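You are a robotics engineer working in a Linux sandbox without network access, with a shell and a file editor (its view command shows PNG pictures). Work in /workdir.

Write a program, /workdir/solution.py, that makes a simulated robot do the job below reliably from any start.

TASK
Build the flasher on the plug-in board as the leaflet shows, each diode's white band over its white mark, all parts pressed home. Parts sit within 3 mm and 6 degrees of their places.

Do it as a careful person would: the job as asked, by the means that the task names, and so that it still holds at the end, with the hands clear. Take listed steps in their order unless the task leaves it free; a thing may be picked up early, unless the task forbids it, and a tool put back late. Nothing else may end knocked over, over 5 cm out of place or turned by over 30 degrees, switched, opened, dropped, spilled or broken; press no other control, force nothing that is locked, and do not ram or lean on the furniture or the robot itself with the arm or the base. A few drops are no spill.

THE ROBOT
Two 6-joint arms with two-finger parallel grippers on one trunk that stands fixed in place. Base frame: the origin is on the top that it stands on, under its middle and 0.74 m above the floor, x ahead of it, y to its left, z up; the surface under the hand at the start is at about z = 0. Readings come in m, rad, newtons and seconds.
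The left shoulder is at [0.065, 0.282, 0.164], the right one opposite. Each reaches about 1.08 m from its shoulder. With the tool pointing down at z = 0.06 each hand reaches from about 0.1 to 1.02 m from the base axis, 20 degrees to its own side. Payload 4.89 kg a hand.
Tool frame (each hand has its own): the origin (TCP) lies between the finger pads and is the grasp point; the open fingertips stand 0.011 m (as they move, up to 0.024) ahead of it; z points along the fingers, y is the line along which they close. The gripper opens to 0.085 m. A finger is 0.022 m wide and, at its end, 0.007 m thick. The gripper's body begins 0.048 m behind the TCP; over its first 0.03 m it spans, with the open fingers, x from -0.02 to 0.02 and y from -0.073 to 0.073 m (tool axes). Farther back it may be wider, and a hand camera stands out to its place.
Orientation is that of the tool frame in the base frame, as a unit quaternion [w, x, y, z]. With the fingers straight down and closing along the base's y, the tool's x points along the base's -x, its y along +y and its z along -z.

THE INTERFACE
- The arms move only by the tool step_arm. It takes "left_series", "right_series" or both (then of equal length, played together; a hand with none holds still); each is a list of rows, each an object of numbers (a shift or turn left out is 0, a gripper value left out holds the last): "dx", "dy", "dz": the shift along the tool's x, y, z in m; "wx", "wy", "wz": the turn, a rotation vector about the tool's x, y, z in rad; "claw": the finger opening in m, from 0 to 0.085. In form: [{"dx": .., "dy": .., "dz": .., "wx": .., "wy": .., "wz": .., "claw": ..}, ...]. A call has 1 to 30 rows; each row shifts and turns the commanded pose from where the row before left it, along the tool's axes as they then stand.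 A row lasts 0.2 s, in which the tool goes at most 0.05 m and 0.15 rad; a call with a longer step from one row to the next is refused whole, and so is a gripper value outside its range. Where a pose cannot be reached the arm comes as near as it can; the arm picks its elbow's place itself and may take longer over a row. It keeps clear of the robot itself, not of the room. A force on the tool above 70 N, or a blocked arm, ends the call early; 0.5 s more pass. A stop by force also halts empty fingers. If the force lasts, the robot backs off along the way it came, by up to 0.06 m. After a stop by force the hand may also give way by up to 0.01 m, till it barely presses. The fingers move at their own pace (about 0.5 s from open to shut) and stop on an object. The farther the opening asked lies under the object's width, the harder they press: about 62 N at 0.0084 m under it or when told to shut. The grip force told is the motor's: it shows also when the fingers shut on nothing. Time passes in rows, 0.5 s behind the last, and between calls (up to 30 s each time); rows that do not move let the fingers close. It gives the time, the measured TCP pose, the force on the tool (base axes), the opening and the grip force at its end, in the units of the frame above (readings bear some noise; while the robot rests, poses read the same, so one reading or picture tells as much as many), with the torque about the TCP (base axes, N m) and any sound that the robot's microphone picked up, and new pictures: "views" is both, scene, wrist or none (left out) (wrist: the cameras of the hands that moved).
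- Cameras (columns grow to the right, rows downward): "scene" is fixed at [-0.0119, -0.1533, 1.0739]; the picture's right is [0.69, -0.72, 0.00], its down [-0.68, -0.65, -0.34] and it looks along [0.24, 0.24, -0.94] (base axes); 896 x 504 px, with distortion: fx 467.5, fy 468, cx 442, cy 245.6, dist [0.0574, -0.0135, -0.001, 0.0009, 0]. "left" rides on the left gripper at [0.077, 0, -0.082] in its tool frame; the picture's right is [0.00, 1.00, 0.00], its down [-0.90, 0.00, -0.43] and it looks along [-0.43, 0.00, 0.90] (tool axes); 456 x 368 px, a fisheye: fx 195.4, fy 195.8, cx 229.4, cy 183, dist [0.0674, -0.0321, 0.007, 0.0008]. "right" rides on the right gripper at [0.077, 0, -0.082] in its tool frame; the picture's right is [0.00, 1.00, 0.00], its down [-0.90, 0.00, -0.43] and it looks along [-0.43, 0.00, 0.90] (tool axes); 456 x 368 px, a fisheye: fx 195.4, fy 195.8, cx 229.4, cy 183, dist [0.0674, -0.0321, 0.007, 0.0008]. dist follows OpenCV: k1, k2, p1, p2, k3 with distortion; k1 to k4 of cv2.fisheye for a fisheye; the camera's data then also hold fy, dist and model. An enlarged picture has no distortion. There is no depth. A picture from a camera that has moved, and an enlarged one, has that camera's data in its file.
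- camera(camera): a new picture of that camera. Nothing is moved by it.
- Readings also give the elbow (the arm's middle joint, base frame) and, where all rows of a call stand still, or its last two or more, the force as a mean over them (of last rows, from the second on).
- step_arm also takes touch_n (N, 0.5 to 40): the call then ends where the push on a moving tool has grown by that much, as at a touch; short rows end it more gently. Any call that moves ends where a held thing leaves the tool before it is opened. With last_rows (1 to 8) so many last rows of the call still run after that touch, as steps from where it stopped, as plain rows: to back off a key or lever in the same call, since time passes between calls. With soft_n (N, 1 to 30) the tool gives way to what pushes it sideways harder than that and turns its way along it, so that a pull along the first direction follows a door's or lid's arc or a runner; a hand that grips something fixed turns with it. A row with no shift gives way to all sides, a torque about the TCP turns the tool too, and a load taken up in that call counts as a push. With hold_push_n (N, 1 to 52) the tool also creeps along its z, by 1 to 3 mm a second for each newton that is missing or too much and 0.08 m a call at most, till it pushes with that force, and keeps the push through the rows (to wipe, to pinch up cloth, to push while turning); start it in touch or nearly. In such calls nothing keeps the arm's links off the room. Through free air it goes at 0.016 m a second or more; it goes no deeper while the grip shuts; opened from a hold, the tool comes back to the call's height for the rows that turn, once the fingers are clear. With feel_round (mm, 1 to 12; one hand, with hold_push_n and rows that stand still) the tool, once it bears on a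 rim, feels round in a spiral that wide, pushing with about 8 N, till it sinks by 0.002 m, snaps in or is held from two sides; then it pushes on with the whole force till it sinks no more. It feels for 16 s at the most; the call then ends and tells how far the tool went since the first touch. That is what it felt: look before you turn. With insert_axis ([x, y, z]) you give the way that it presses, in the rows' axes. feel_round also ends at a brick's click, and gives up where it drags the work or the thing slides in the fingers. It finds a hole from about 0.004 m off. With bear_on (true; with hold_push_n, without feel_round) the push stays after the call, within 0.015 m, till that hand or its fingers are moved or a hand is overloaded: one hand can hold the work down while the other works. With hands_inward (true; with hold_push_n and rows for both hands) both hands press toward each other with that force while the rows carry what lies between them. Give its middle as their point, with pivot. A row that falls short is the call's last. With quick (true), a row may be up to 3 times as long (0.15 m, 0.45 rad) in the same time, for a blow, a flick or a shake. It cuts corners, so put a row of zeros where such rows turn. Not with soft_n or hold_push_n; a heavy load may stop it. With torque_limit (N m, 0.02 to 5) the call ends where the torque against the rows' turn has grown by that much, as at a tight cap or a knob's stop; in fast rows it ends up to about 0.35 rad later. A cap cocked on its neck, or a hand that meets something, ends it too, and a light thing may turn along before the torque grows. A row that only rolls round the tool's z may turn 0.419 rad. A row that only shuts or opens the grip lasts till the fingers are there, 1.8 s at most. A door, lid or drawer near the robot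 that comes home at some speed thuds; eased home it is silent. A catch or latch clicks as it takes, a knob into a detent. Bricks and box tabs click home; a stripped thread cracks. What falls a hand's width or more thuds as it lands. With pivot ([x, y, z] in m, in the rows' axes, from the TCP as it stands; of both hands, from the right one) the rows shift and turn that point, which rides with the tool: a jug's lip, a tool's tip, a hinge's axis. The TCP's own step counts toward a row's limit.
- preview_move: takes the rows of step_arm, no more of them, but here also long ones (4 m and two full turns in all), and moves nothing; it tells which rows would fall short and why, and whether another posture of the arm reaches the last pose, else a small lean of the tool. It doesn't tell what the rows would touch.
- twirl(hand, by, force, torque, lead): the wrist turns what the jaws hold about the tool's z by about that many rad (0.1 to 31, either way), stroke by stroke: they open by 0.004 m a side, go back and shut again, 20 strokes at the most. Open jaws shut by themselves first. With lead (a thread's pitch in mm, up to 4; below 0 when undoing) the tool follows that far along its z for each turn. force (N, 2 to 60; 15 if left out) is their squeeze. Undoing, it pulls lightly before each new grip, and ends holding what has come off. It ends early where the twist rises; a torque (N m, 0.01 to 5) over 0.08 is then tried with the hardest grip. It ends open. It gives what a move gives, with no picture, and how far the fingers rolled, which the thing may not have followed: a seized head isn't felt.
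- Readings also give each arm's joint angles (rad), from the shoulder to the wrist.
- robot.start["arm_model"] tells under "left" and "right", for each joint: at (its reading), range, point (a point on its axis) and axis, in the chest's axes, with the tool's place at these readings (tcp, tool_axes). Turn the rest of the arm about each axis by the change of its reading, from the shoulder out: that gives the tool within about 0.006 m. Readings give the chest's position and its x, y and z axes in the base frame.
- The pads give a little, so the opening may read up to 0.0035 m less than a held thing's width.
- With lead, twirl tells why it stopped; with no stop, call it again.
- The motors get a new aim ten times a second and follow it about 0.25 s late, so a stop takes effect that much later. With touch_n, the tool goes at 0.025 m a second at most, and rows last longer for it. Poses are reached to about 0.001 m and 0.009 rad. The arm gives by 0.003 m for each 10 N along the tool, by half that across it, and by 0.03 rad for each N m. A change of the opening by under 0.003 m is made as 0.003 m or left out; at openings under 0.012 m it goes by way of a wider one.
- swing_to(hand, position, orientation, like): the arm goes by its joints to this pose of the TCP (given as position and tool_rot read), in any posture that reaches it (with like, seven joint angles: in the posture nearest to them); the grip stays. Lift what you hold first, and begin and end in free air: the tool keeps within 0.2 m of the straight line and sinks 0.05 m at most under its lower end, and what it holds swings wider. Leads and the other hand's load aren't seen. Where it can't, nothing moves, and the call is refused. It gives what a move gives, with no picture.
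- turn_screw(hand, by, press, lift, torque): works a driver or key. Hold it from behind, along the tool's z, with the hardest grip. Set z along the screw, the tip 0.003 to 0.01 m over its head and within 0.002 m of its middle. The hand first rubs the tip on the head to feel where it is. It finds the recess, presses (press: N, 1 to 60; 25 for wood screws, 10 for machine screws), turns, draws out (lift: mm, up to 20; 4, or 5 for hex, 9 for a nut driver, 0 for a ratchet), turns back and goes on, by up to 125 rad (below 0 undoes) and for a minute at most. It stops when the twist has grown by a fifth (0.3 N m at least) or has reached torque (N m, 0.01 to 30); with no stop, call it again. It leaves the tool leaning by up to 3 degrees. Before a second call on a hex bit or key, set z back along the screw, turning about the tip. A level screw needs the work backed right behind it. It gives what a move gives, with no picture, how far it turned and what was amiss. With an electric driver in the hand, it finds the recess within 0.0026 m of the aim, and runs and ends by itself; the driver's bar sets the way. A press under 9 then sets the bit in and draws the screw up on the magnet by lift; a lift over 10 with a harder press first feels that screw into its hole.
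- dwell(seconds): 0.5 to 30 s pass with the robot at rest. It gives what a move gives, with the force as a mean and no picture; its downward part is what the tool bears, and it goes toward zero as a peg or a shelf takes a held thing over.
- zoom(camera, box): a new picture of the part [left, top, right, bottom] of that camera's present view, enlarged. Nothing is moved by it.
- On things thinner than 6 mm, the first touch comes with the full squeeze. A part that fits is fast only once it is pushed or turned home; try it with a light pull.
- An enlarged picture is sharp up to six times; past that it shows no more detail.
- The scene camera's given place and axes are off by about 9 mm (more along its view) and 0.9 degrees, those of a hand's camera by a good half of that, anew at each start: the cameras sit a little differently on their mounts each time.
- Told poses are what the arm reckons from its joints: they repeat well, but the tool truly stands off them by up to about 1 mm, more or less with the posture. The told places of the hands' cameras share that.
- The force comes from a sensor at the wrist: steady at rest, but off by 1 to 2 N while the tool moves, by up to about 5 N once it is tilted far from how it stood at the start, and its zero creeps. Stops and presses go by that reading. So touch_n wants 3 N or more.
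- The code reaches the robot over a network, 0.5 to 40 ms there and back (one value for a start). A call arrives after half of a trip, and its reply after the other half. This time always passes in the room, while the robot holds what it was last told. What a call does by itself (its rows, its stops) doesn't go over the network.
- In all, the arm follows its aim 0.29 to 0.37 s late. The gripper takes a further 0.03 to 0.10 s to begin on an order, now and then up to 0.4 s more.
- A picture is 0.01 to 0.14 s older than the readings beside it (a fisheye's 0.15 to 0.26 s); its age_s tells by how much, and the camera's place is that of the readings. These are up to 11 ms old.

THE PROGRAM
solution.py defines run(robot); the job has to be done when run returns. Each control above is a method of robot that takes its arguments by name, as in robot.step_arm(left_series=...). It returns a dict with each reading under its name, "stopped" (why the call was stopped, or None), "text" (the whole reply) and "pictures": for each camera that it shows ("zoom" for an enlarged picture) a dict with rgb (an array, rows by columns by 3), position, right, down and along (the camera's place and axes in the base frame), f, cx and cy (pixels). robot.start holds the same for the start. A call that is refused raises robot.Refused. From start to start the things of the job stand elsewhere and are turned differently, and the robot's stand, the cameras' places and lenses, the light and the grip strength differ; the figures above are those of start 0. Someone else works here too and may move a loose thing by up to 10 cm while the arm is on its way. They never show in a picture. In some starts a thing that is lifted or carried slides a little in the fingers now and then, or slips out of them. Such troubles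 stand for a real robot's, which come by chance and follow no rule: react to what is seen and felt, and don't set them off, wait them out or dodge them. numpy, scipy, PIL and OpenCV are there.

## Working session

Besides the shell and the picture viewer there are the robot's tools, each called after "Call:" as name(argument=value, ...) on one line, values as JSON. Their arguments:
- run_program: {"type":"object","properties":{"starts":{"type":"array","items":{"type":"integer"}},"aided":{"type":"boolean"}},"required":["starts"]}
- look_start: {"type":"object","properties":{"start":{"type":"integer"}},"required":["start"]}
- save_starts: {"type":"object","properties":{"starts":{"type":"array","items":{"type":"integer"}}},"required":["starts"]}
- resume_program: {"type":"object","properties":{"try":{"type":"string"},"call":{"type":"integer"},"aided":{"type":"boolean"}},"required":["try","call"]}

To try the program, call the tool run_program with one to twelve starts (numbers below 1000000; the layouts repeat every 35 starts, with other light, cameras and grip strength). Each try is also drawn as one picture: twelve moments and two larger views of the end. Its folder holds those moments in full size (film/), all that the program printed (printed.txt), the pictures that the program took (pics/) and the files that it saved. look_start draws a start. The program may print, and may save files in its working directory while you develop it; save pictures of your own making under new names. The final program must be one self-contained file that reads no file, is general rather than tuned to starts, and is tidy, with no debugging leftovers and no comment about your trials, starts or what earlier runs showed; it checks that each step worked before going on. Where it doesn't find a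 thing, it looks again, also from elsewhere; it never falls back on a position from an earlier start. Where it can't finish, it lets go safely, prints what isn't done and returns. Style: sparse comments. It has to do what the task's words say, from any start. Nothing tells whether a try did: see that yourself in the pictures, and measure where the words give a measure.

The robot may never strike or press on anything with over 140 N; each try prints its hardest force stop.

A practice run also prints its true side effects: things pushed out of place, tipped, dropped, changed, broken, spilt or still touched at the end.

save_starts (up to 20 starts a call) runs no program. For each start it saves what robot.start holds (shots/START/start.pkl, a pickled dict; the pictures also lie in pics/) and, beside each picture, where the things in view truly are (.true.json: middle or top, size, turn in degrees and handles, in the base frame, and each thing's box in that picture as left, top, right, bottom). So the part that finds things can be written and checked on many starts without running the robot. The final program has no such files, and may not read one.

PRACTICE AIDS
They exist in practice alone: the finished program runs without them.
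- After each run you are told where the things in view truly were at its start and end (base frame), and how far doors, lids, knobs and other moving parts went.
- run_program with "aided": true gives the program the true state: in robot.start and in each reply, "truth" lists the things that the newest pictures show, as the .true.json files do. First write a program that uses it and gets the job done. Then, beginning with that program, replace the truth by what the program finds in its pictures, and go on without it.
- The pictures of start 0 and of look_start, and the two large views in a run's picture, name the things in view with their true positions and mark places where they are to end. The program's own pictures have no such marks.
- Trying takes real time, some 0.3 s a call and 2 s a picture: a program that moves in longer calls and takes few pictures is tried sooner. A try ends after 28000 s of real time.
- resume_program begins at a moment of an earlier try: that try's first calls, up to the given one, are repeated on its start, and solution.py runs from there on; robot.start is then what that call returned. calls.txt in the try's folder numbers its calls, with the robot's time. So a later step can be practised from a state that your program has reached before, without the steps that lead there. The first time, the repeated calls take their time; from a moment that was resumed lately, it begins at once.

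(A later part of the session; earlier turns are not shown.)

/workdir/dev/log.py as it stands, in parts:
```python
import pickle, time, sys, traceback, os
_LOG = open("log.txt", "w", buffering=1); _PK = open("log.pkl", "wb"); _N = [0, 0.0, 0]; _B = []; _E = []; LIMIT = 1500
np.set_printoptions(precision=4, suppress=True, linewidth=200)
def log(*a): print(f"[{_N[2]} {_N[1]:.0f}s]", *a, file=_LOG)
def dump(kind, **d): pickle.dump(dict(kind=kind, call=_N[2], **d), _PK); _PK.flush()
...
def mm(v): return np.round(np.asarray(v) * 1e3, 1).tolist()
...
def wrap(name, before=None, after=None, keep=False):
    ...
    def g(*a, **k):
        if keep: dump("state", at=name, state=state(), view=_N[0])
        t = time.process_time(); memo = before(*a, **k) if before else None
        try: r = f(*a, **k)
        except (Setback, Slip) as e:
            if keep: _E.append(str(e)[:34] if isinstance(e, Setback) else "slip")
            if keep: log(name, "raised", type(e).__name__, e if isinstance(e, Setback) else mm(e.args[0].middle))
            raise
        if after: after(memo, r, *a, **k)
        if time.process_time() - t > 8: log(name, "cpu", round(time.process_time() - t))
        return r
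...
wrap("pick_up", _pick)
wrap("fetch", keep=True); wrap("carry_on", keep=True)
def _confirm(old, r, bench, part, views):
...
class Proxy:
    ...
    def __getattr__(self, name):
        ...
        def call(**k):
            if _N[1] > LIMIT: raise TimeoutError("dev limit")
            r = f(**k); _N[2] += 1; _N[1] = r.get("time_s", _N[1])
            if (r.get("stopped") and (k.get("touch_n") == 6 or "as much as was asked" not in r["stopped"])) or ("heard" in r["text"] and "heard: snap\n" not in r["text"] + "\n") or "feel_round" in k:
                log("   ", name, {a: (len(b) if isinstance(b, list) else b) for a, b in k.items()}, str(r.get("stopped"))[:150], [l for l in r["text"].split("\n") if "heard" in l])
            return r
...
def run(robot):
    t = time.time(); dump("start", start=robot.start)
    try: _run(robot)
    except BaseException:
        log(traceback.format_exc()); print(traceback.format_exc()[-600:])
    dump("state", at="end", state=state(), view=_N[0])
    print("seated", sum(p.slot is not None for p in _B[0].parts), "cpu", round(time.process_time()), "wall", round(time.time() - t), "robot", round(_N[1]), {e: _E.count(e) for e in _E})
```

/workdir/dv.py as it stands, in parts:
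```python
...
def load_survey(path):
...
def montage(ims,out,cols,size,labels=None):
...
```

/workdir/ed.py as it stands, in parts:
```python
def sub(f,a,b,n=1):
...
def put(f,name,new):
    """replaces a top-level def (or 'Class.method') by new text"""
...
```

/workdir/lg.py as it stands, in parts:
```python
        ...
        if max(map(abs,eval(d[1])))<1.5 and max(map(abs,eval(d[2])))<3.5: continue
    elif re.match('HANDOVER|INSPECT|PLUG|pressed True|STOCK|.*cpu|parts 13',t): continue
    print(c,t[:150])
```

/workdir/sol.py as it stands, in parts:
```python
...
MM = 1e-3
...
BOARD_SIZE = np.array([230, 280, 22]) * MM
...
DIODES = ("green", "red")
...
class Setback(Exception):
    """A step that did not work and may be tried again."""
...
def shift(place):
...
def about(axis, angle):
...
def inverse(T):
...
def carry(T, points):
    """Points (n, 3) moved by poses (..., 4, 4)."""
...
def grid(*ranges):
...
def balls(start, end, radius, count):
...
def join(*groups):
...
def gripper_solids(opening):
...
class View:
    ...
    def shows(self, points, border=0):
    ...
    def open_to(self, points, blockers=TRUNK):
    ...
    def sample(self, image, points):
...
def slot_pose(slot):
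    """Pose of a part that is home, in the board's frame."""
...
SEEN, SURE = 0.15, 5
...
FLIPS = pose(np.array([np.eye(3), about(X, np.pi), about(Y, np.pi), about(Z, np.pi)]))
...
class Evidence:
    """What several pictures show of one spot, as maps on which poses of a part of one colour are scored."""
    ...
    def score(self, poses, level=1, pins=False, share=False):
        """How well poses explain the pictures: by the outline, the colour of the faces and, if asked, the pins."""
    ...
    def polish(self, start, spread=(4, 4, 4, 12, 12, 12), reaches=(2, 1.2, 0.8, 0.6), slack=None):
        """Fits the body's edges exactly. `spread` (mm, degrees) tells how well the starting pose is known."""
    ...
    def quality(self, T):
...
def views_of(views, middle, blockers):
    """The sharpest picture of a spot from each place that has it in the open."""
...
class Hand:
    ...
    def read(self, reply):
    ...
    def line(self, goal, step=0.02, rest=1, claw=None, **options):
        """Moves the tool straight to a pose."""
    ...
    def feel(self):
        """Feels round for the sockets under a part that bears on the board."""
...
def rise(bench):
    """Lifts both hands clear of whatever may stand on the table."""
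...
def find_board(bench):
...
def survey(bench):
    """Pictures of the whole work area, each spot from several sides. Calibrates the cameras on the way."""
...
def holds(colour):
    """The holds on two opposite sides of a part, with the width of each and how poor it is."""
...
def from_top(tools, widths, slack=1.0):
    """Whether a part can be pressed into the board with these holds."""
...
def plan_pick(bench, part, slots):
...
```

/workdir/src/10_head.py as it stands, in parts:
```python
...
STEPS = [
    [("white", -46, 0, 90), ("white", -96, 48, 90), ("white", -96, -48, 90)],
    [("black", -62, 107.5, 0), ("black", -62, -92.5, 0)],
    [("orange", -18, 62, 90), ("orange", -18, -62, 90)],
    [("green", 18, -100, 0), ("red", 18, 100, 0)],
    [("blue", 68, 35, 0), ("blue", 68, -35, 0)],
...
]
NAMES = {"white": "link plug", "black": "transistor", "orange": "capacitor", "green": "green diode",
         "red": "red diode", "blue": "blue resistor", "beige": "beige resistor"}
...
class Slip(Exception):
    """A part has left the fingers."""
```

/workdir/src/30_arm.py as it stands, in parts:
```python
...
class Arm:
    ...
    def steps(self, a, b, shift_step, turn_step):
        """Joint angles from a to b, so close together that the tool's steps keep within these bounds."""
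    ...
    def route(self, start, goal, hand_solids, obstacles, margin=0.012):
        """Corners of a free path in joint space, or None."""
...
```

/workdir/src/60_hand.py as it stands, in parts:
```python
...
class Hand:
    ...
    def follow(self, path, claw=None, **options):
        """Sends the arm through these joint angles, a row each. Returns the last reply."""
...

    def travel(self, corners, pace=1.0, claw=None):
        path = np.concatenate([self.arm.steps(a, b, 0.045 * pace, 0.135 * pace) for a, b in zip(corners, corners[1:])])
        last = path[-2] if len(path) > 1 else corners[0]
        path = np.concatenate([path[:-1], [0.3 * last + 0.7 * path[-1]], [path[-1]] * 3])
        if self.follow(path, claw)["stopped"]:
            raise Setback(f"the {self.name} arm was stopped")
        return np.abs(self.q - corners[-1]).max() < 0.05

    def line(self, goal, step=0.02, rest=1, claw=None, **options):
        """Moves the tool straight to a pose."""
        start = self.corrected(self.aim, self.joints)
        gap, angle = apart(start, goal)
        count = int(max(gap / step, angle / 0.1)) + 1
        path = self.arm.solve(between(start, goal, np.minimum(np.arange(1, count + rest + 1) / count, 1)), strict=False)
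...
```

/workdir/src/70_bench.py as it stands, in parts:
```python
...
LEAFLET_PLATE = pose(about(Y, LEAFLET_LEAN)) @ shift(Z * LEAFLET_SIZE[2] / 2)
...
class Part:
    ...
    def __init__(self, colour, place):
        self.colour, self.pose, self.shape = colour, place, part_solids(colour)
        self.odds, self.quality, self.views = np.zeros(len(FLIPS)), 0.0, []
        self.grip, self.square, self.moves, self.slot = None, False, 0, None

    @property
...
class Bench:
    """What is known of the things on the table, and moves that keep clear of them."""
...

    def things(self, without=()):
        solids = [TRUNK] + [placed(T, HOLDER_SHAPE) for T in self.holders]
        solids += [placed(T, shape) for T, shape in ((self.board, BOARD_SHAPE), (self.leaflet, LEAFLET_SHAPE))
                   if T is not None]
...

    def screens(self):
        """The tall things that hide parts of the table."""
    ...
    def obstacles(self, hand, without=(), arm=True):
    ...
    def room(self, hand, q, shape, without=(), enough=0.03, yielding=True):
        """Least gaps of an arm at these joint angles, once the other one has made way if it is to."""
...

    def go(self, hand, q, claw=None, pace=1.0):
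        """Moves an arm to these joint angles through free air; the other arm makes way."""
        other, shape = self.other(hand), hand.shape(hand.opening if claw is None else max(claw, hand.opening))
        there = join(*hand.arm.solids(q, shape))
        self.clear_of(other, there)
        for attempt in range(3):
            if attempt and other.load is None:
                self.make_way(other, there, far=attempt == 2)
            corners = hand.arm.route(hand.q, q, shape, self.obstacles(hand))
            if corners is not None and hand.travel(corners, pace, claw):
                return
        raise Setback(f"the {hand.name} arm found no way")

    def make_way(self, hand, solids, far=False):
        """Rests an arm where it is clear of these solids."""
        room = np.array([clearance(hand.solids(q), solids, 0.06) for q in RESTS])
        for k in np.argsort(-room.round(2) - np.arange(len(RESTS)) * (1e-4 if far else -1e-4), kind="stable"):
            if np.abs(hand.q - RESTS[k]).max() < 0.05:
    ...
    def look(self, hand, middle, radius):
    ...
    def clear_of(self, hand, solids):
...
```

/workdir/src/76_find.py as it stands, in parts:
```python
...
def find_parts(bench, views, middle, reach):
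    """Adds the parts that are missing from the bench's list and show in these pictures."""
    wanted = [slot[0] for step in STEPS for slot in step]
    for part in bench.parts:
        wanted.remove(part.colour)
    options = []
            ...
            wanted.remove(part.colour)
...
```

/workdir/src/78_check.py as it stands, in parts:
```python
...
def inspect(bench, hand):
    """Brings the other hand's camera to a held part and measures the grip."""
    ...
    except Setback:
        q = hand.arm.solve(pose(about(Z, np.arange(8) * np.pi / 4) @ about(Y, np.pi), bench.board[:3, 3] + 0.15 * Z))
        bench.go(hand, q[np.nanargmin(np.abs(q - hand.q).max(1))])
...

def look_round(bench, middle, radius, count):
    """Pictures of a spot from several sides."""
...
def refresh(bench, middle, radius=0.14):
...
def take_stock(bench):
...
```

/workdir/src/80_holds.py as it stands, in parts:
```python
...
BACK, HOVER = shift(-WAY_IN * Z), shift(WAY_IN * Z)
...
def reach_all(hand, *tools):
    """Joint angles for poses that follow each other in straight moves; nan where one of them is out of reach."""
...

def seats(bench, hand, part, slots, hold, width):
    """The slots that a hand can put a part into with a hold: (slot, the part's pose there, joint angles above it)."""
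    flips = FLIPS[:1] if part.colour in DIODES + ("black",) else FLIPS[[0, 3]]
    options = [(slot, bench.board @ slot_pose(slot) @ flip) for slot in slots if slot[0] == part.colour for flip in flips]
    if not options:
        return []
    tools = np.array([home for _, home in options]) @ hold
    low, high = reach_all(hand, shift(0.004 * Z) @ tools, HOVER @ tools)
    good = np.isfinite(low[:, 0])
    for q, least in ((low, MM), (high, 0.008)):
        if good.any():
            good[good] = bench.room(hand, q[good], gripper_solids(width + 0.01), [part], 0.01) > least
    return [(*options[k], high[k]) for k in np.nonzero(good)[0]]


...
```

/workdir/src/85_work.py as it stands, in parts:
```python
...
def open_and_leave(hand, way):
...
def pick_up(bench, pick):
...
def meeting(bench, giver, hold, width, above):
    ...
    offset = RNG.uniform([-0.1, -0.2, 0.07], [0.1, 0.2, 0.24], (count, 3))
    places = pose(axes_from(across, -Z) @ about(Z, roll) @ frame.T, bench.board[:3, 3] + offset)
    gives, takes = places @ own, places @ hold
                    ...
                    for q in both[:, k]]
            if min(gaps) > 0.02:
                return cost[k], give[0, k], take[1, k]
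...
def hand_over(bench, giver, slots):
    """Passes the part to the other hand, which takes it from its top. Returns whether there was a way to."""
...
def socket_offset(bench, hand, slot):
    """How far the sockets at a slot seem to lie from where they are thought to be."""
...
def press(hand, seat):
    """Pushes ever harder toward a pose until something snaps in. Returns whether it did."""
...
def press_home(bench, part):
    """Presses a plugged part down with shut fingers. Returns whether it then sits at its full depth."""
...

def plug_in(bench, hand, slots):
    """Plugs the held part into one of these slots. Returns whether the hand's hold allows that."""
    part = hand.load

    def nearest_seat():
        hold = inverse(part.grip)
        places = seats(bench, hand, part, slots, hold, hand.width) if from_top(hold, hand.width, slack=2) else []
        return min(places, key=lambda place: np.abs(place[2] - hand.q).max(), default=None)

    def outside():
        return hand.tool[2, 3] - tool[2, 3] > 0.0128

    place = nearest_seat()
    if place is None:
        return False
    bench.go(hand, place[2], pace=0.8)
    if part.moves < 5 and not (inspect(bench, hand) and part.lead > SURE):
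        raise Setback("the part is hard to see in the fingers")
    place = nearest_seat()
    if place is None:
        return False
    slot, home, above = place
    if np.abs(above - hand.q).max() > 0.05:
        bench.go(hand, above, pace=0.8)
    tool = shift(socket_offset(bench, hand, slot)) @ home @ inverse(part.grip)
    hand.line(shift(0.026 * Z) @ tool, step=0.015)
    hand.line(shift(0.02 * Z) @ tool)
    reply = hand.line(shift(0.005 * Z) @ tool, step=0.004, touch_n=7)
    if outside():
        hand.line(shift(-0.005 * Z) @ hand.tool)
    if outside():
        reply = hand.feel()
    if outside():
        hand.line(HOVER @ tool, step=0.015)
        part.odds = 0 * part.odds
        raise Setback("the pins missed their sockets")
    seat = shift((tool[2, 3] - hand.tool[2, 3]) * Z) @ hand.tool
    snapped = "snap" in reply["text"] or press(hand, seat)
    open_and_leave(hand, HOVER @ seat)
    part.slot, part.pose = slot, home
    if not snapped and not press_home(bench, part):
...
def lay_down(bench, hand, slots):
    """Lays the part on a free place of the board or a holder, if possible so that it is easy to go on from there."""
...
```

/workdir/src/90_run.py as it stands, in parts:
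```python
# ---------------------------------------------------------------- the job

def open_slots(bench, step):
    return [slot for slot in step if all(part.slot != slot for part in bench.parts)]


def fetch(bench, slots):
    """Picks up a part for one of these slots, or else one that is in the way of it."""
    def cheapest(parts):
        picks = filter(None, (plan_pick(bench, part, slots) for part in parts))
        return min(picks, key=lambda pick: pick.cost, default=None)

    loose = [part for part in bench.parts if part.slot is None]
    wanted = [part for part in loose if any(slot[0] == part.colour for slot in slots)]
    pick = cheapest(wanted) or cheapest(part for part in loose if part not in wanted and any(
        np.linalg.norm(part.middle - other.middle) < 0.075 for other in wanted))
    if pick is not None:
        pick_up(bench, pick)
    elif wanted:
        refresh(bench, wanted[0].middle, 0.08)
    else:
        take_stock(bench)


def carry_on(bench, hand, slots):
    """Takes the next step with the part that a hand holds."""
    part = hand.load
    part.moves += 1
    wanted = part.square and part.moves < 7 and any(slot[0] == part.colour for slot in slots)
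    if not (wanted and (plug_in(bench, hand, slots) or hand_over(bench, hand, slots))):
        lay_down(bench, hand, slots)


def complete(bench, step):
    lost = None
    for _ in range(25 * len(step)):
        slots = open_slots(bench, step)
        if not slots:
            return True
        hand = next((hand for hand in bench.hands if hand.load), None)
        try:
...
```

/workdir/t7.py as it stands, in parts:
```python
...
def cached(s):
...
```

```bash
cd /workdir; python3 - <<'EOF'
from ed import *
put('60_hand.py','Hand.travel','''    def travel(self, corners, pace=1.0, claw=None):
        """Follows a route. Where the arm falls short it backs off a little. Returns whether it arrived."""
        path = np.concatenate([self.arm.steps(a, b, 0.045 * pace, 0.135 * pace) for a, b in zip(corners, corners[1:])])
        path = np.concatenate([corners[:1], path])
        reply = self.follow(np.concatenate([path[1:-1], [0.3 * path[-2] + 0.7 * path[-1]], [path[-1]] * 3]), claw)
        if reply["stopped"]:
            raise Setback(f"the {self.name} arm was stopped")
        if np.abs(self.q - path[-1]).max() < 0.05:
            return True
        reached = np.abs(path - self.q).max(1).argmin()
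        self.follow(path[np.maximum(reached - np.array([1, 2, 2]), 0)])
        return False
''')
put('70_bench.py','Bench.go','''    def go(self, hand, q, claw=None, pace=1.0):
        """Moves an arm to these joint angles through free air; the other arm makes way."""
        other, shape = self.other(hand), hand.shape(hand.opening if claw is None else max(claw, hand.opening))
        there, margin = join(*hand.arm.solids(q, shape)), 0.012
        self.clear_of(other, there)
        for attempt in range(4 if other.load is None else 2):
            if attempt == 3:
                self.make_way(hand, other.solids())
            if attempt and other.load is None:
                self.make_way(other, there, far=attempt > 1)
            corners = hand.arm.route(hand.q, q, shape, self.obstacles(hand), margin)
            if corners is not None:
                if hand.travel(corners, pace, claw):
                    return
                margin += 0.012
        raise Setback(f"the {hand.name} arm found no way")
''')
sub('70_bench.py','''    def things(self, without=()):''','''    def common_ground(self):
        """The point over the table, near the board, that both hands reach with ease."""
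        return np.r_[self.board[0, 3], np.clip(self.board[1, 3], -0.1, 0.1), BOARD_SIZE[2]]

    def things(self, without=()):''')
sub('85_work.py','frame.T, bench.board[:3, 3] + offset)','frame.T, bench.common_ground() + offset)')
sub('85_work.py','if min(gaps) > 0.02:','if min(gaps) > 0.008:')
sub('78_check.py','about(Y, np.pi), bench.board[:3, 3] + 0.15 * Z))','about(Y, np.pi), bench.common_ground() + 0.15 * Z))')
put('80_holds.py','seats','''def seats(bench, hand, part, slots, hold, width):
    """The slots that a hand can put a part into with a hold: (slot, the part's pose there, joint angles above it)."""
    flips = FLIPS[:1] if part.colour in DIODES + ("black",) else FLIPS[[0, 3]]
    options = [(slot, bench.board @ slot_pose(slot) @ flip) for slot in slots if slot[0] == part.colour for flip in flips]
    if not options:
        return []
    tools, shape = np.array([home for _, home in options]) @ hold, gripper_solids(width + 0.01)
    low, high, pressing = reach_all(hand, shift(0.004 * Z) @ tools, HOVER @ tools, shift(-0.02 * Z) @ tools)
    good = np.isfinite(low[:, 0])
    for q, solids, least in ((low, shape, MM), (high, shape, 0.008), (pressing, shape[6:], 0)):
        if good.any():
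            good[good] = bench.room(hand, q[good], solids, [part], 0.01) > least
    return [(*options[k], high[k]) for k in np.nonzero(good)[0]]
''')
EOF
python3 build.py -n; python3 t11.py | head -3; python3 - <<'EOF'
import cv2,numpy as np,json,sys
sys.path.insert(0,'/workdir')
from dv import *
ims=[];lab=[]
for run in ('014_start0','014_start6','014_start9','014_start13','014_start22','014_start31','014_start4','014_start23'):
    S=load_survey(f'/workdir/runs/{run}/survey.pkl'); s=int(run[9:])
    from t7 import cached
    P=cached(s).leaflet@LEAFLET_PLATE
    pts=carry(P,grid([-0.001],np.linspace(.21,-.21,420),np.linspace(.148,-.148,297))).reshape(420,297,3).transpose(1,0,2)
    v=max(S['views'],key=lambda v:(v.shows(pts[::10,::10])&v.open_to(pts[::10,::10])).sum()) if hasattr(S['views'][0],'robot') else None
    ims.append(v.sample(v.rgb,np.ascontiguousarray(pts))*v.shows(pts)[...,None].astype(np.uint8)); lab.append(s)
montage(ims,'/workdir/v/a.png',4,380,lab)
EOF
```

```text
330 340 l0r4 l0r4 l0r4 l0r4 l4r4 l4r4 l4r4 l4r4 l4r0 l4r4 l4r4 l2r0 l2r2
330 -340 l4r0 l4r0 l4r0 l4r4 l4r0 l4r4 l4r4 l0r4 l4r4 l4r4 l4r4 l2r2 l0r2
280 340 l0r4 l0r0 l0r4 l0r0 l0r4 l0r4 l0r4 l4r4 l0r4 l4r4 l4r4 l2r0 l2r2
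```

View /workdir/v/a.png

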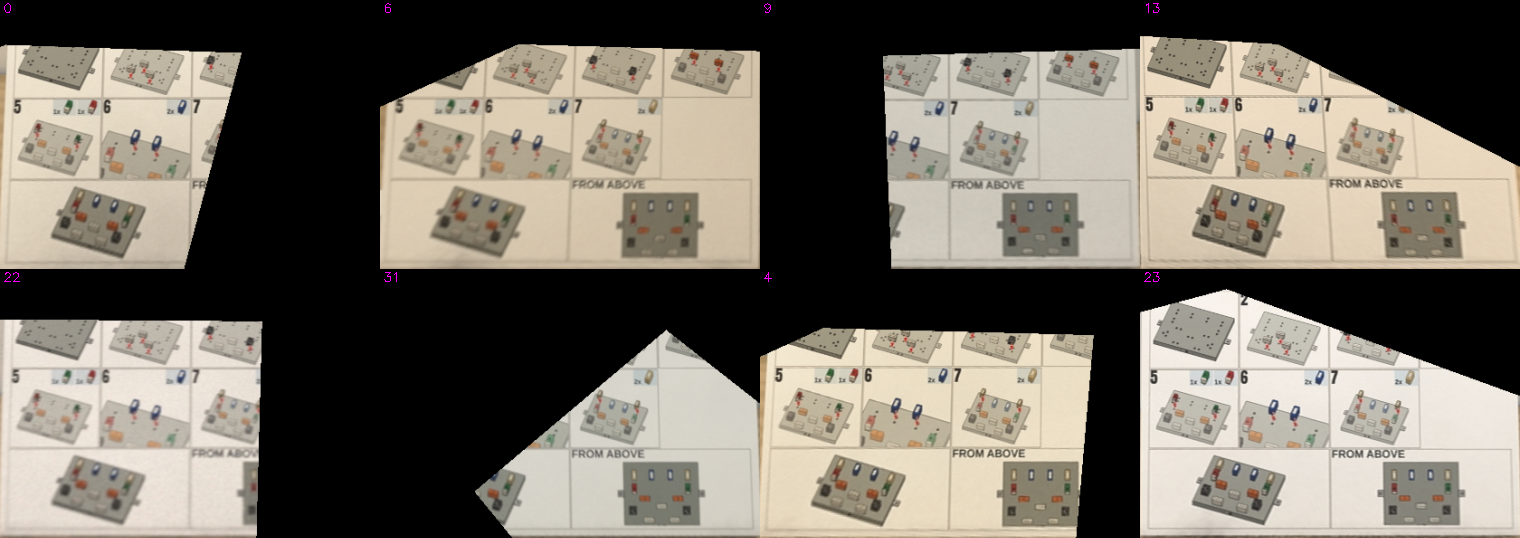

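```bash
cd /workdir; python3 - <<'EOF'
from ed import *
sub('78_check.py','''def look_round(bench''','''def standing(bench, part, views):
    """How far a plugged part stands above its place in these pictures; None if it is not there or the wrong way round."""
    home = bench.board @ slot_pose(part.slot)
    evidence = Evidence(views, part.colour, home[:3, 3], bench.things([part]))
    trials = shift(np.arange(0, 17, 1.5)[:, None] * MM * Z) @ home
    found = evidence.polish(trials[np.argmax(evidence.score(trials, 0) + evidence.score(trials, 1))], (1, 1, 3, 2, 2, 2))
    scores = evidence.score(found @ FLIPS[[0, 3]])
    if evidence.quality(found) < SEEN or (part.colour in DIODES and scores[1] > scores[0] + SURE):
        return None
    return found[2, 3] - home[2, 3]


def look_round(bench''')
put('85_work.py','plug_in','''def plug_in(bench, hand, slots):
    """Plugs the held part into one of these slots. Returns whether the hand's hold allows that."""
    part = hand.load

    def nearest_seat():
        hold = inverse(part.grip)
        places = seats(bench, hand, part, slots, hold, hand.width) if from_top(hold, hand.width, slack=2) else []
        return min(places, key=lambda place: np.abs(place[2] - hand.q).max(), default=None)

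    def outside():
        return hand.tool[2, 3] - tool[2, 3] > 0.0128

    place = nearest_seat()
    if place is None:
        return False
    bench.go(hand, place[2], pace=0.8)
    if part.moves < 5 and not (inspect(bench, hand) and part.lead > SURE):
        raise Setback("the part is hard to see in the fingers")
    place = nearest_seat()
    if place is None:
        return False
    slot, home, above = place
    if np.abs(above - hand.q).max() > 0.05:
        bench.go(hand, above, pace=0.8)
    tool = shift(socket_offset(bench, hand, slot)) @ home @ inverse(part.grip)
    hand.line(shift(0.026 * Z) @ tool, step=0.015)
    hand.line(shift(0.02 * Z) @ tool)
    reply = hand.line(shift(0.005 * Z) @ tool, step=0.004, touch_n=7)
    if outside():
        hand.line(shift(-0.005 * Z) @ hand.tool)
    if outside():
        reply = hand.feel()
    if outside():
        hand.line(HOVER @ tool, step=0.015)
        part.odds = 0 * part.odds
        raise Setback("the pins missed their sockets")
    seat = shift((tool[2, 3] - hand.tool[2, 3]) * Z) @ hand.tool
    part.snapped = "snap" in reply["text"] or press(hand, seat)
    part.slot = slot
    open_and_leave(hand, HOVER @ seat)
    part.pose = home
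    part.views = list(filter(None, (bench.look(one, part.middle, 0.045) for one in bench.hands)))
    return True


def make_sure(bench, part):
    """Checks that a plugged part is home and presses it if not. One that stays amiss counts as loose again."""
    def is_home(height):
        return height is not None and height < 2.5 * MM

    height = standing(bench, part, part.views) if len(part.views) > 1 else None
    if not (is_home(height) and part.snapped):
        height = standing(bench, part, look_round(bench, part.middle, 0.045, 3))
    if height is not None and not (is_home(height) and part.snapped):
        part.snapped, height = press_home(bench, part), 0
    part.checked = is_home(height) and part.snapped
    if not part.checked:
        bench.parts.remove(part)
        refresh(bench, part.middle, 0.08)
''')
sub('70_bench.py','''        self.grip, self.square, self.moves, self.slot = None, False, 0, None
''','''        self.grip, self.square, self.moves = None, False, 0
        self.slot, self.snapped, self.checked = None, False, False
''')
open('src/90_run.py','w').write('''

# ---------------------------------------------------------------- the job

def open_slots(bench, step):
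    return [slot for slot in step if not any(part.slot == slot and part.checked for part in bench.parts)]


def fetch(bench, slots):
    """Picks up a part for one of these slots, or else one that is in the way of it."""
    def cheapest(parts):
        picks = filter(None, (plan_pick(bench, part, slots) for part in parts))
        return min(picks, key=lambda pick: pick.cost, default=None)

    loose = [part for part in bench.parts if part.slot is None]
    wanted = [part for part in loose if any(slot[0] == part.colour for slot in slots)]
    pick = cheapest(wanted) or cheapest(part for part in loose if part not in wanted and any(
        np.linalg.norm(part.middle - other.middle) < 0.075 for other in wanted))
    if pick is not None:
        return pick_up(bench, pick)
    if wanted:
        refresh(bench, wanted[0].middle, 0.08)
        raise Setback(f"the {NAMES[wanted[0].colour]} lies where the fingers cannot take it")
    take_stock(bench)
    raise Setback(f"no {NAMES[slots[0][0]]} is in sight")


def carry_on(bench, hand, slots):
    """Takes the next step with the part that a hand holds."""
    part = hand.load
    part.moves += 1
    wanted = part.square and part.moves < 7 and any(slot[0] == part.colour for slot in slots)
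    if not (wanted and (plug_in(bench, hand, slots) or hand_over(bench, hand, slots))):
        lay_down(bench, hand, slots)


def advance(bench, slots):
    """Does the next thing that these open slots call for."""
    holder = next((hand for hand in bench.hands if hand.load), None)
    plugged = next((part for part in bench.parts if part.slot and not part.checked), None)
    try:
        if holder:
            carry_on(bench, holder, slots)
        elif plugged:
            make_sure(bench, plugged)
        else:
            fetch(bench, slots)
    except Slip as slip:
        bench.parts.remove(slip.part)
        refresh(bench, slip.part.middle, 0.16)


def keep_at(bench, action, done, tries):
    """Repeats an action, through setbacks, until it has had its effect."""
    reason = "nothing came of it"
    for _ in range(tries):
        if done():
            return
        try:
            action()
        except (Setback, bench.robot.Refused, ValueError, cv2.error) as setback:
            reason = setback
    if not done():
        raise Setback(reason)


def review(bench):
    """Looks the whole board over. Parts that do not seem to be home are to be checked again."""
    views = look_round(bench, bench.board[:3, 3], 0.15, 3)
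    for part in bench.parts:
        showing = views_of(views, part.middle, bench.screens())
        height = standing(bench, part, showing) if len(showing) > 1 else None
        if height is None or height > 2.5 * MM:
            part.checked, part.views = False, []


def build(bench):
    def fill(slots):
        keep_at(bench, lambda: advance(bench, open_slots(bench, slots)), lambda: not open_slots(bench, slots), 30 * len(slots))

    rise(bench)
    keep_at(bench, lambda: find_board(bench), lambda: bench.board is not None, 3)
    keep_at(bench, lambda: take_stock(bench), lambda: bench.parts, 3)
    for step in STEPS:
        fill(step)
    review(bench)
    fill(SLOTS)


def withdraw(bench):
    """Sets down whatever is still held and takes both hands off the work."""
    for hand in bench.hands:
        try:
            keep_at(bench, lambda: lay_down(bench, hand, []), lambda: hand.load is None, 3)
        except Setback:
            hand.line(shift(-hand.tool[2, 3] * Z) @ hand.tool, touch_n=5)
            open_and_leave(hand, HOVER @ hand.tool)
        except Slip:
            pass
    for hand in bench.hands:
        bench.make_way(hand, balls(bench.board[:3, 3], bench.board[:3, 3] + 0.5 * Z, 0.2, 3))


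def run(robot):
    bench = Bench(robot)
    try:
        build(bench)
    except Setback as reason:
        missing = ", ".join(NAMES[slot[0]] for slot in open_slots(bench, SLOTS))
        print(f"Not finished: {reason}. Not plugged in: {missing or 'nothing, but the last check is missing'}.")
    if bench.board is not None:
        withdraw(bench)
''')
sub('10_head.py','''NAMES = {''','''SLOTS = [slot for step in STEPS for slot in step]
NAMES = {''')
sub('10_head.py','''    """A part has left the fingers."""
''','''    """A part has left the fingers."""

    def __init__(self, part):
        self.part = part
''')
sub('40_view.py','for step in STEPS for slot in step','for slot in SLOTS')
sub('76_find.py','for step in STEPS for slot in step','for slot in SLOTS')
s=open('dev/log.py').read()
s=s.replace('mm(e.args[0].middle)','mm(e.part.middle)')
s=s.replace('''wrap("fetch", keep=True); wrap("carry_on", keep=True)''','''wrap("fetch", keep=True); wrap("carry_on", keep=True); wrap("make_sure", keep=True); wrap("review", lambda b: log("REVIEW"), keep=True)
def _standing(m, r, bench, part, views):
    log("  standing", part.colour, "NONE" if r is None else mm(r), [v.n for v in views])
    dump("fit", colour=part.colour, pose=part.pose, views=[v.n for v in views], ok=r is not None, by="standing")
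wrap("standing", None, _standing)
_advance = advance
def advance(*a):
    try: return _advance(*a)
    except (Setback, TimeoutError): raise
    except Exception:
        log(traceback.format_exc()); _E.append("BUG " + traceback.format_exc()[-80:]); raise''')
s=s.replace('''or "feel_round" in k:''','''or "feel_round" in k or "out of reach" in r["text"]:
                if "out of reach" in r["text"]: _E.append("short")
                if "feel_round" in k: _E.append("feel")''').replace('''if "heard" in l]''','''if "heard" in l or "out of reach" in l]''').replace('LIMIT = 1500','LIMIT = 2200')
s=s.replace('sum(p.slot is not None for','sum(p.checked for')
open('dev/log.py','w').write(s)
s=open('lg.py').read().replace("    elif re.match('HANDOVER","    elif t.startswith('standing') and 'NONE' not in t and abs(float(t.split()[2]))<1.2: continue\n    elif re.match('HANDOVER")
open('lg.py','w').write(s)
EOF
python3 build.py log; python3 -c "import solution"; rm -f log.txt log.pkl follow.txt
```

```text
(no output)
```

Call:
run_program(starts=[4,23,18,0])

```text
start 4: the program ran to its end; ended at 1374 s after 735 calls; force stops 0; side effects: none; picture: runs/021_start4/film.png
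truly, at the start (base frame, m): white link plug middle [0.384, 0.714, 0.009], turned 84.0 degrees; beige resistor middle [0.144, 0.53, 0.009], turned 131.0 degrees; red diode middle [0.179, 0.344, 0.009], turned -112.0 degrees; orange capacitor middle [0.498, 0.492, 0.009], turned 134.0 degrees; blue resistor middle [0.416, 0.506, 0.009], turned -87.0 degrees; white link plug middle [0.1, 0.612, 0.009], turned -77.0 degrees; black transistor middle [0.275, 0.767, 0.015], turned 53.0 degrees; orange capacitor middle [0.494, 0.257, 0.009], turned 108.0 degrees; blue resistor middle [0.283, 0.172, 0.009], turned 119.0 degrees; green diode middle [0.236, -0.068, 0.009], turned -52.0 degrees; white link plug middle [0.101, 0.115, 0.009], turned -5.0 degrees; beige resistor middle [0.128, -0.019, 0.009], turned -113.0 degrees; black transistor middle [0.463, 0.185, 0.015], turned -171.0 degrees; parts holder middle [0.33, 0.09, 0.01], turned -90.0 degrees; flasher leaflet middle [0.658, 0.307, 0.133], turned -88.0 degrees; parts case middle [0.135, 1.065, 0.009], turned -94.0 degrees
truly, at the end (base frame, m): white link plug middle [0.234, 0.292, 0.028], turned -90.0 degrees; beige resistor middle [0.398, 0.44, 0.029], turned -90.0 degrees; red diode middle [0.348, 0.44, 0.028], turned -90.0 degrees; orange capacitor middle [0.312, 0.278, 0.028], turned 90.0 degrees; blue resistor middle [0.398, 0.375, 0.028], turned -90.0 degrees; white link plug middle [0.234, 0.388, 0.028], turned -90.0 degrees; black transistor middle [0.268, 0.246, 0.029], turned -90.0 degrees; orange capacitor middle [0.312, 0.402, 0.028], turned 90.0 degrees; blue resistor middle [0.398, 0.305, 0.028], turned -90.0 degrees; green diode middle [0.348, 0.24, 0.028], turned -90.0 degrees; white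 link plug middle [0.284, 0.34, 0.028], turned 90.0 degrees; beige resistor middle [0.398, 0.24, 0.028], turned -90.0 degrees; black transistor middle [0.268, 0.446, 0.028], turned -90.0 degrees; horseshoe core middle [0.43, -0.345, 0.036], turned -86.0 degrees
truly, parts that move: teal kit box lid flap turns from 90 (shut) to 0 (open) degrees: 0 at the start, 0 to 0 on the way, 0 at the end
seated 13 cpu 119 wall 1179 robot 1374 {'feel': 2, 'the handover failed': 1, 'slip': 1, 'short': 1}

start 23: the program ran to its end; ended at 1131 s after 688 calls; force stops 0; side effects: none; picture: runs/021_start23/film.png
truly, at the start (base frame, m): white link plug middle [0.372, 0.297, 0.009], turned -77.0 degrees; beige resistor middle [0.294, 0.104, 0.016], turned 0.0 degrees; red diode middle [0.105, -0.004, 0.009], turned 5.0 degrees; orange capacitor middle [0.33, 0.101, 0.009], turned 180.0 degrees; blue resistor middle [0.255, 0.331, 0.009], turned 35.0 degrees; white link plug middle [0.398, 0.107, 0.009], turned -90.0 degrees; black transistor middle [0.442, 0.073, 0.015], turned -173.0 degrees; orange capacitor middle [0.117, -0.193, 0.009], turned -82.0 degrees; blue resistor middle [0.051, -0.218, 0.009], turned -89.0 degrees; green diode middle [0.099, -0.103, 0.009], turned -146.0 degrees; white link plug middle [0.441, -0.182, 0.009], turned -74.0 degrees; beige resistor middle [0.355, -0.22, 0.009], turned -26.0 degrees; black transistor middle [0.303, -0.223, 0.016], turned -25.0 degrees; flasher leaflet middle [0.585, -0.062, 0.133], turned -91.0 degrees; parts holder middle [0.28, 0.19, 0.01], turned -90.0 degrees
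truly, at the end (base frame, m): white link plug middle [0.184, -0.012, 0.028], turned -90.0 degrees; beige resistor middle [0.348, 0.04, 0.028], turned -90.0 degrees; red diode middle [0.298, 0.04, 0.028], turned -90.0 degrees; orange capacitor middle [0.262, -0.122, 0.028], turned 90.0 degrees; blue resistor middle [0.348, -0.095, 0.028], turned -90.0 degrees; white link plug middle [0.184, -0.108, 0.028], turned -90.0 degrees; black transistor middle [0.218, 0.046, 0.028], turned -90.0 degrees; orange capacitor middle [0.262, 0.002, 0.028], turned -90.0 degrees; blue resistor middle [0.348, -0.025, 0.028], turned 90.0 degrees; green diode middle [0.298, -0.16, 0.028], turned -90.0 degrees; white link plug middle [0.234, -0.06, 0.028], turned -90.0 degrees; beige resistor middle [0.348, -0.16, 0.028], turned 90.0 degrees; black transistor middle [0.218, -0.154, 0.028], turned -90.0 degrees
seated 13 cpu 57 wall 992 robot 1131 {'the capacitor is not where it was': 1, 'slip': 1}

start 18: the program ran to its end; ended at 912 s after 577 calls; force stops 0; side effects: none; picture: runs/021_start18/film.png
truly, at the start (base frame, m): white link plug middle [0.189, 0.274, 0.009], turned -123.0 degrees; beige resistor middle [0.109, -0.068, 0.009], turned 105.0 degrees; red diode middle [0.338, 0.349, 0.009], turned -153.0 degrees; orange capacitor middle [0.411, 0.297, 0.009], turned 107.0 degrees; blue resistor middle [0.23, 0.331, 0.009], turned -4.0 degrees; white link plug middle [0.494, 0.148, 0.009], turned -129.0 degrees; black transistor middle [0.145, 0.179, 0.015], turned -77.0 degrees; orange capacitor middle [0.302, -0.225, 0.013], turned -13.0 degrees; blue resistor middle [0.08, -0.207, 0.009], turned 44.0 degrees; green diode middle [0.349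, -0.423, 0.009], turned -28.0 degrees; white link plug middle [0.496, -0.112, 0.009], turned 62.0 degrees; beige resistor middle [0.509, -0.258, 0.009], turned 93.0 degrees; black transistor middle [0.347, -0.339, 0.026], turned -88.0 degrees; flasher leaflet middle [0.658, -0.091, 0.133], turned -88.0 degrees; parts holder middle [0.33, 0.19, 0.01], turned -90.0 degrees; parts holder middle [0.315, -0.309, 0.01], turned -88.0 degrees
truly, at the end (base frame, m): white link plug middle [0.234, -0.012, 0.028], turned -90.0 degrees; beige resistor middle [0.398, 0.04, 0.028], turned -90.0 degrees; red diode middle [0.348, 0.04, 0.029], turned -90.0 degrees; orange capacitor middle [0.312, -0.122, 0.028], turned -90.0 degrees; blue resistor middle [0.398, -0.095, 0.028], turned -90.0 degrees; white link plug middle [0.234, -0.108, 0.028], turned 90.0 degrees; black transistor middle [0.268, 0.046, 0.028], turned -90.0 degrees; orange capacitor middle [0.312, 0.002, 0.028], turned -90.0 degrees; blue resistor middle [0.398, -0.025, 0.028], turned -90.0 degrees; green diode middle [0.348, -0.16, 0.029], turned -90.0 degrees; white link plug middle [0.284, -0.06, 0.028], turned -90.0 degrees; beige resistor middle [0.398, -0.16, 0.028], turned 90.0 degrees; black transistor middle [0.268, -0.154, 0.028], turned -90.0 degrees
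truly, parts that move: teal kit box left lid wing turns from 90 (shut) to 0 (open) degrees: 0 at the start, 0 to 0 on the way, 0 at the end; teal kit box lid turns from 90 (shut) to 0 (open) degrees: 0 at the start, 0 to 0 on the way, 0 at the end; teal kit box lid flap turns from 90 (shut) to 0 (open) degrees: 0 at the start, 0 to 0 on the way, 0 at the end
seated 13 cpu 42 wall 802 robot 912 {'the part is hard to see in the fin': 1, 'feel': 1}

start 0: the program ran to its end; ended at 908 s after 595 calls; force stops 0; side effects: none; picture: runs/021_start0/film.png
truly, at the start (base frame, m): white link plug middle [0.186, 0.359, 0.009], turned 96.0 degrees; beige resistor middle [0.395, 0.113, 0.009], turned 117.0 degrees; red diode middle [0.089, 0.205, 0.009], turned 109.0 degrees; orange capacitor middle [0.074, 0.15, 0.009], turned -90.0 degrees; blue resistor middle [0.267, 0.396, 0.009], turned 157.0 degrees; white link plug middle [0.398, -0.055, 0.009], turned -107.0 degrees; black transistor middle [0.392, 0.025, 0.015], turned 68.0 degrees; orange capacitor middle [0.403, -0.281, 0.009], turned 124.0 degrees; blue resistor middle [0.089, -0.149, 0.009], turned 23.0 degrees; green diode middle [0.072, 0.085, 0.009], turned 175.0 degrees; white link plug middle [0.001, -0.217, 0.009], turned 46.0 degrees; beige resistor middle [0.313, -0.171, 0.021], turned 135.0 degrees; black transistor middle [0.349, -0.381, 0.015], turned -38.0 degrees; flasher leaflet middle [0.544, -0.017, 0.133], turned -87.0 degrees; parts holder middle [0.23, 0.24, 0.01], turned -90.0 degrees; parts holder middle [0.23, -0.26, 0.01], turned -90.0 degrees
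truly, at the end (base frame, m): white link plug middle [0.134, 0.038, 0.028], turned 90.0 degrees; beige resistor middle [0.298, 0.09, 0.028], turned -90.0 degrees; red diode middle [0.248, 0.09, 0.028], turned -90.0 degrees; orange capacitor middle [0.212, 0.052, 0.029], turned 90.0 degrees; blue resistor middle [0.298, -0.045, 0.028], turned 90.0 degrees; white link plug middle [0.134, -0.058, 0.028], turned -90.0 degrees; black transistor middle [0.168, 0.096, 0.028], turned -90.0 degrees; orange capacitor middle [0.212, -0.072, 0.028], turned 90.0 degrees; blue resistor middle [0.298, 0.025, 0.028], turned 90.0 degrees; green diode middle [0.248, -0.11, 0.028], turned -90.0 degrees; white link plug middle [0.184, -0.01, 0.028], turned 90.0 degrees; beige resistor middle [0.298, -0.11, 0.028], turned 90.0 degrees; black transistor middle [0.168, -0.104, 0.028], turned -90.0 degrees; teal kit box lid flap middle [0.05, 0.795, 0.002], turned to 0.0 degrees (shut 90.0, open 0.0); teal kit box left lid wing middle [0.151, 0.893, 0.002], turned to 0.0 degrees (shut 90.0, open 0.0); teal kit box lid middle [0.05, 0.896, 0.002], turned to 0.0 degrees (shut 90.0, open 0.0)
truly, parts that move: teal kit box lid flap turns from 90 (shut) to 0 (open) degrees: 0 at the start, 0 to 0 on the way, 0 at the end; teal kit box lid turns from 90 (shut) to 0 (open) degrees: 0 at the start, 0 to 0 on the way, 0 at the end; teal kit box left lid wing turns from 90 (shut) to 0 (open) degrees: 0 at the start, 0 to 0 on the way, 0 at the end
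seated 13 cpu 49 wall 823 robot 908 {'feel': 2, 'slip': 1}
```

```bash
cd /workdir; cp sol.py v/sol_021.py; for s in 4 23 18 0; do echo == $s; python3 lg.py 021_start$s | cut -c1-140; done; ls runs/021_start0/film
```

```text
== 4
141 route 1.0 failed 1.7
141 route 1.0 failed 1.6
141 route 1.0 failed 1.9
141 route 1.0 failed 1.7
141 route 1.0 failed 2.2
141 route 1.0 failed 1.7
176 grip l view 115 q 0.38 lead 30 d[0.6, -4.3, -1.7] r[-0.9, -0.0, 0.1] at [1.6, 0.6, 20.5] other d[-1.3, 0.2, 0.7]
186 route 1.0 failed 1.9
186 route 1.0 failed 2.2
186 route 1.0 failed 1.7
186 route 1.0 failed 2.4
186 route 1.0 failed 1.7
186 route 1.0 failed 2.0
210 standing white 1.2 [122, 123, 124]
210 PICK white left x cost 3.0 tilt 30 open 52 [93.3, 609.2, 9.0] up [-0.  1.  0.] lead 18
233 route 1.0 failed 1.9
233 route 1.0 failed 2.2
233 route 1.0 failed 2.2
233 route 1.0 failed 1.7
233 route 1.0 failed 1.5
233 route 1.0 failed 2.2
279 route 1.0 failed 2.0
279 route 1.0 failed 2.2
279 route 1.0 failed 2.1
279 route 1.0 failed 1.8
279 route 1.0 failed 2.3
279 route 1.0 failed 2.6
291 step_arm {'right_series': 5, 'hold_push_n': 12, 'feel_round': 4, 'insert_axis': 3} stopped in row 5 (right hand): it sank and bears agai
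302 standing black 1.8 [146, 147, 148]
325 route 1.0 failed 2.1
325 route 1.0 failed 2.1
325 route 1.0 failed 2.0
325 route 1.0 failed 1.4
325 route 1.0 failed 1.4
325 route 1.0 failed 1.2
369 route 1.0 failed 1.7
369 route 1.0 failed 1.9
369 route 1.0 failed 1.9
369 route 1.0 failed 2.0
369 route 1.0 failed 2.4
369 route 1.0 failed 1.7
444 no way
444 LAY left
449 REFRESH [405.3, 588.9, 48.9] 0.07
465 grip l view 193 q 0.36 lead 26 d[1.7, -0.7, -2.6] r[-0.0, -0.6, -0.3] at [1.7, 0.7, 20.5] other d[-0.2, -0.1, -0.7]
476 PICK red right z cost 4.7 tilt 15 open 55 [176.5, 337.1, 9.0] up [ 0. -1.  0.] lead 18
485 no way
485 LAY right
492 confirm red True views [198] d[-1.0, -0.0, -2.1] r[-0.0, -1.7, -0.0] lead 48 
506 carry_on raised Setback the handover failed
566 PICK blue left z cost 3.0 tilt 0 open 50 [275.3, 169.7, 8.9] up [-0. -1. -0.] lead 19
585 grip r view 224 q 0.46 lead 32 d[0.0, -0.2, -0.3] r[3.7, 0.2, 0.0] at [-0.1, 0.0, 16.7] other d[-0.2, -0.4, 0.3]
587 step_arm {'right_series': 19} stopped in row 5 (right hand): the held thing left the tool; the commanded pose is now the measured one ['
587 carry_on raised Slip [353.0, 161.4, 150.8]
587 REFRESH [353.0, 161.4, 150.8] 0.16
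630 PICK beige right z cost 4.1 tilt 0 open 55 [130.3, -13.7, 8.9] up [ 0. -1. -0.] lead 15
636 no way
636 LAY right
644 confirm beige True views [239] d[-0.0, 0.0, -1.7] r[0.0, 0.5, -0.0] lead 54 
669 step_arm {'right_series': 5, 'hold_push_n': 12, 'feel_round': 4, 'insert_axis': 3} stopped in row 5 (right hand): it sank and bears agai
676 PICK beige left z cost 5.0 tilt 45 open 55 [149.2, 524.1, 9.0] up [ 0. -1. -0.] lead 19
683 no way
683 LAY left
723 REVIEW
730 standing beige 1.6 [260, 261, 262]
731 step_arm {'left_series': 23} None ['left hand out of reach, approached as far as the arm can: row 17 (row 17: the arm would meet the oth
== 23
216 grip l view 138 q 0.41 lead 40 d[0.8, -4.0, -0.1] r[-0.1, -0.1, 0.6] at [0.3, 7.9, 19.5] other d[-1.2, 0.7, -0.5]
272 PICK black right x cost 5.4 tilt 0 open 40 [311.1, -226.0, 15.2] up [-0. -1. -0.] lead 26
292 route -1.0 failed 1.3
292 route -1.0 failed 1.7
292 route -1.0 failed 1.6
292 route -1.0 failed 1.7
292 route -1.0 failed 1.7
292 route -1.0 failed 1.6
349 standing orange 1.5 [176, 177]
349 PICK beige left rough cost 5.9 tilt 0 open 52 [299.8, 107.2, 21.0] up [ 0.27 -0.77  0.58] lead 16
356 LAY left
361 REFRESH [205.7, 189.8, 42.1] 0.07
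367 confirm beige False views [181, 179, 180] d[0.0, 0.0, 0.0] r[0.0, 0.0, 0.0] lead 35 [205.7, 189.8, 42.1]
369 confirm orange False views [182] d[0.0, 0.0, 0.0] r[0.0, 0.0, 0.0] lead 27 [330.6, 108.6, 9.1]
369 REFRESH [330.6, 108.6, 9.1] 0.14
375 fetch raised Setback the capacitor is not where it was
387 grip r view 188 q 0.51 lead 40 d[0.2, -2.5, -1.3] r[-2.2, 0.2, 0.1] at [1.2, -0.2, 13.5] other d[0.8, 0.2, -0.1]
396 step_arm {'left_series': 19} stopped in row 19 (left hand): the held thing left the tool; the commanded pose is now the measured one []
396 carry_on raised Slip [262.6, -122.2, 95.0]
396 REFRESH [262.6, -122.2, 95.0] 0.16
403 PICK orange right z cost 3.0 tilt 43 open 55 [264.8, -236.8, 20.5] up [ 0.68 -0.73 -0.04] lead 21
418 grip r view 196 q 0.55 lead 31 d[-2.9, 1.6, -1.6] r[0.2, 0.1, -5.2] at [-3.3, -6.4, 17.2] other d[-0.0, -0.1, -0.3]
497 grip l view 220 q 0.32 lead 25 d[2.2, -0.4, -4.2] r[-0.1, 0.5, 0.2] at [-3.1, 0.5, 23.0] other d[-1.5, -0.0, 0.9]
580 PICK beige left z cost 4.4 tilt 45 open 55 [215.3, 220.5, 39.5] up [-1.  0.  0.] lead 19
586 no way
586 LAY left
598 confirm beige True views [245] d[1.2, 2.6, -1.1] r[-6.0, 0.2, -1.6] lead 52 
628 PICK beige right rough cost 5.1 tilt 0 open 66 [362.7, -223.2, 9.1] up [-0. -1.  0.] lead 32
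634 LAY right
639 REFRESH [356.1, -310.1, 29.6] 0.07
645 confirm beige False views [256, 257, 258] d[0.0, 0.0, 0.0] r[0.0, 0.0, 0.0] lead 49 [356.1, -310.1, 29.6]
678 REVIEW
686 standing blue 1.2 [271, 269, 270]
686 standing orange 1.4 [271, 269, 270]
686 standing white 1.2 [271, 269, 270]
686 standing beige 1.2 [271, 269, 270]
== 18
140 grip r view 110 q 0.39 lead 35 d[0.2, -0.5, -2.6] r[-3.9, -0.0, -0.1] at [2.5, -0.2, 15.8] other d[0.6, -0.3, 0.5]
198 standing white 1.3 [126, 127]
202 confirm white True views [128] d[-0.8, -1.2, -0.8] r[-4.8, -0.7, 3.6] lead 37 
233 standing white 1.4 [136, 137]
244 carry_on raised Setback the part is hard to see in the fingers
254 step_arm {'right_series': 5, 'hold_push_n': 12, 'feel_round': 4, 'insert_axis': 3} stopped in row 5 (right hand): it sank and bears agai
363 standing orange 1.2 [174, 175]
568 REVIEW
== 0
201 PICK white right x cost 4.4 tilt 15 open 52 [193.4, 360.2, 9.0] up [-0. -1.  0.] lead 13
209 no way
209 LAY right
242 step_arm {'left_series': 5, 'hold_push_n': 12, 'feel_round': 4, 'insert_axis': 3} stopped in row 5 (left hand): it sank and bears again,
254 step_arm {'right_series': 6} stopped in row 6 (right hand): the held thing left the tool; the commanded pose is now the measured one []
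254 fetch raised Slip [342.1, -376.0, 74.8]
254 REFRESH [342.1, -376.0, 74.8] 0.16
291 step_arm {'right_series': 5, 'hold_push_n': 12, 'feel_round': 4, 'insert_axis': 3} stopped in row 5 (right hand): it sank and bears agai
298 standing black 1.2 [155, 156]
353 grip l view 173 q 0.43 lead 29 d[-0.1, -0.1, -2.7] r[0.0, -1.9, -0.1] at [0.8, 0.2, 21.3] other d[0.1, -0.3, 0.3]
364 standing orange 1.5 [175, 176]
374 grip l view 179 q 0.50 lead 29 d[-0.2, -6.0, -3.6] r[-0.1, -0.0, -0.0] at [-3.3, 0.2, 22.3] other d[0.3, -0.3, 0.1]
397 standing orange 1.4 [185, 186]
409 grip r view 189 q 0.34 lead 25 d[-0.7, 4.4, -1.8] r[-2.0, -0.2, -0.1] at [2.2, -0.7, 20.4] other d[-0.6, 1.2, 0.6]
574 grip r view 239 q 0.34 lead 35 d[0.5, 0.8, -3.8] r[-0.0, 0.7, 0.2] at [0.7, 0.3, 21.9] other d[-0.1, 0.3, -1.0]
584 standing beige 1.2 [241, 242]
584 REVIEW
592 standing orange 1.4 [243, 245, 244]
592 standing black 1.4 [243, 245]
00_0s.png
01_28s.png
02_79s.png
03_128s.png
04_162s.png
05_227s.png
06_283s.png
07_397s.png
08_500s.png
09_618s.png
10_854s.png
11_908s.png
```

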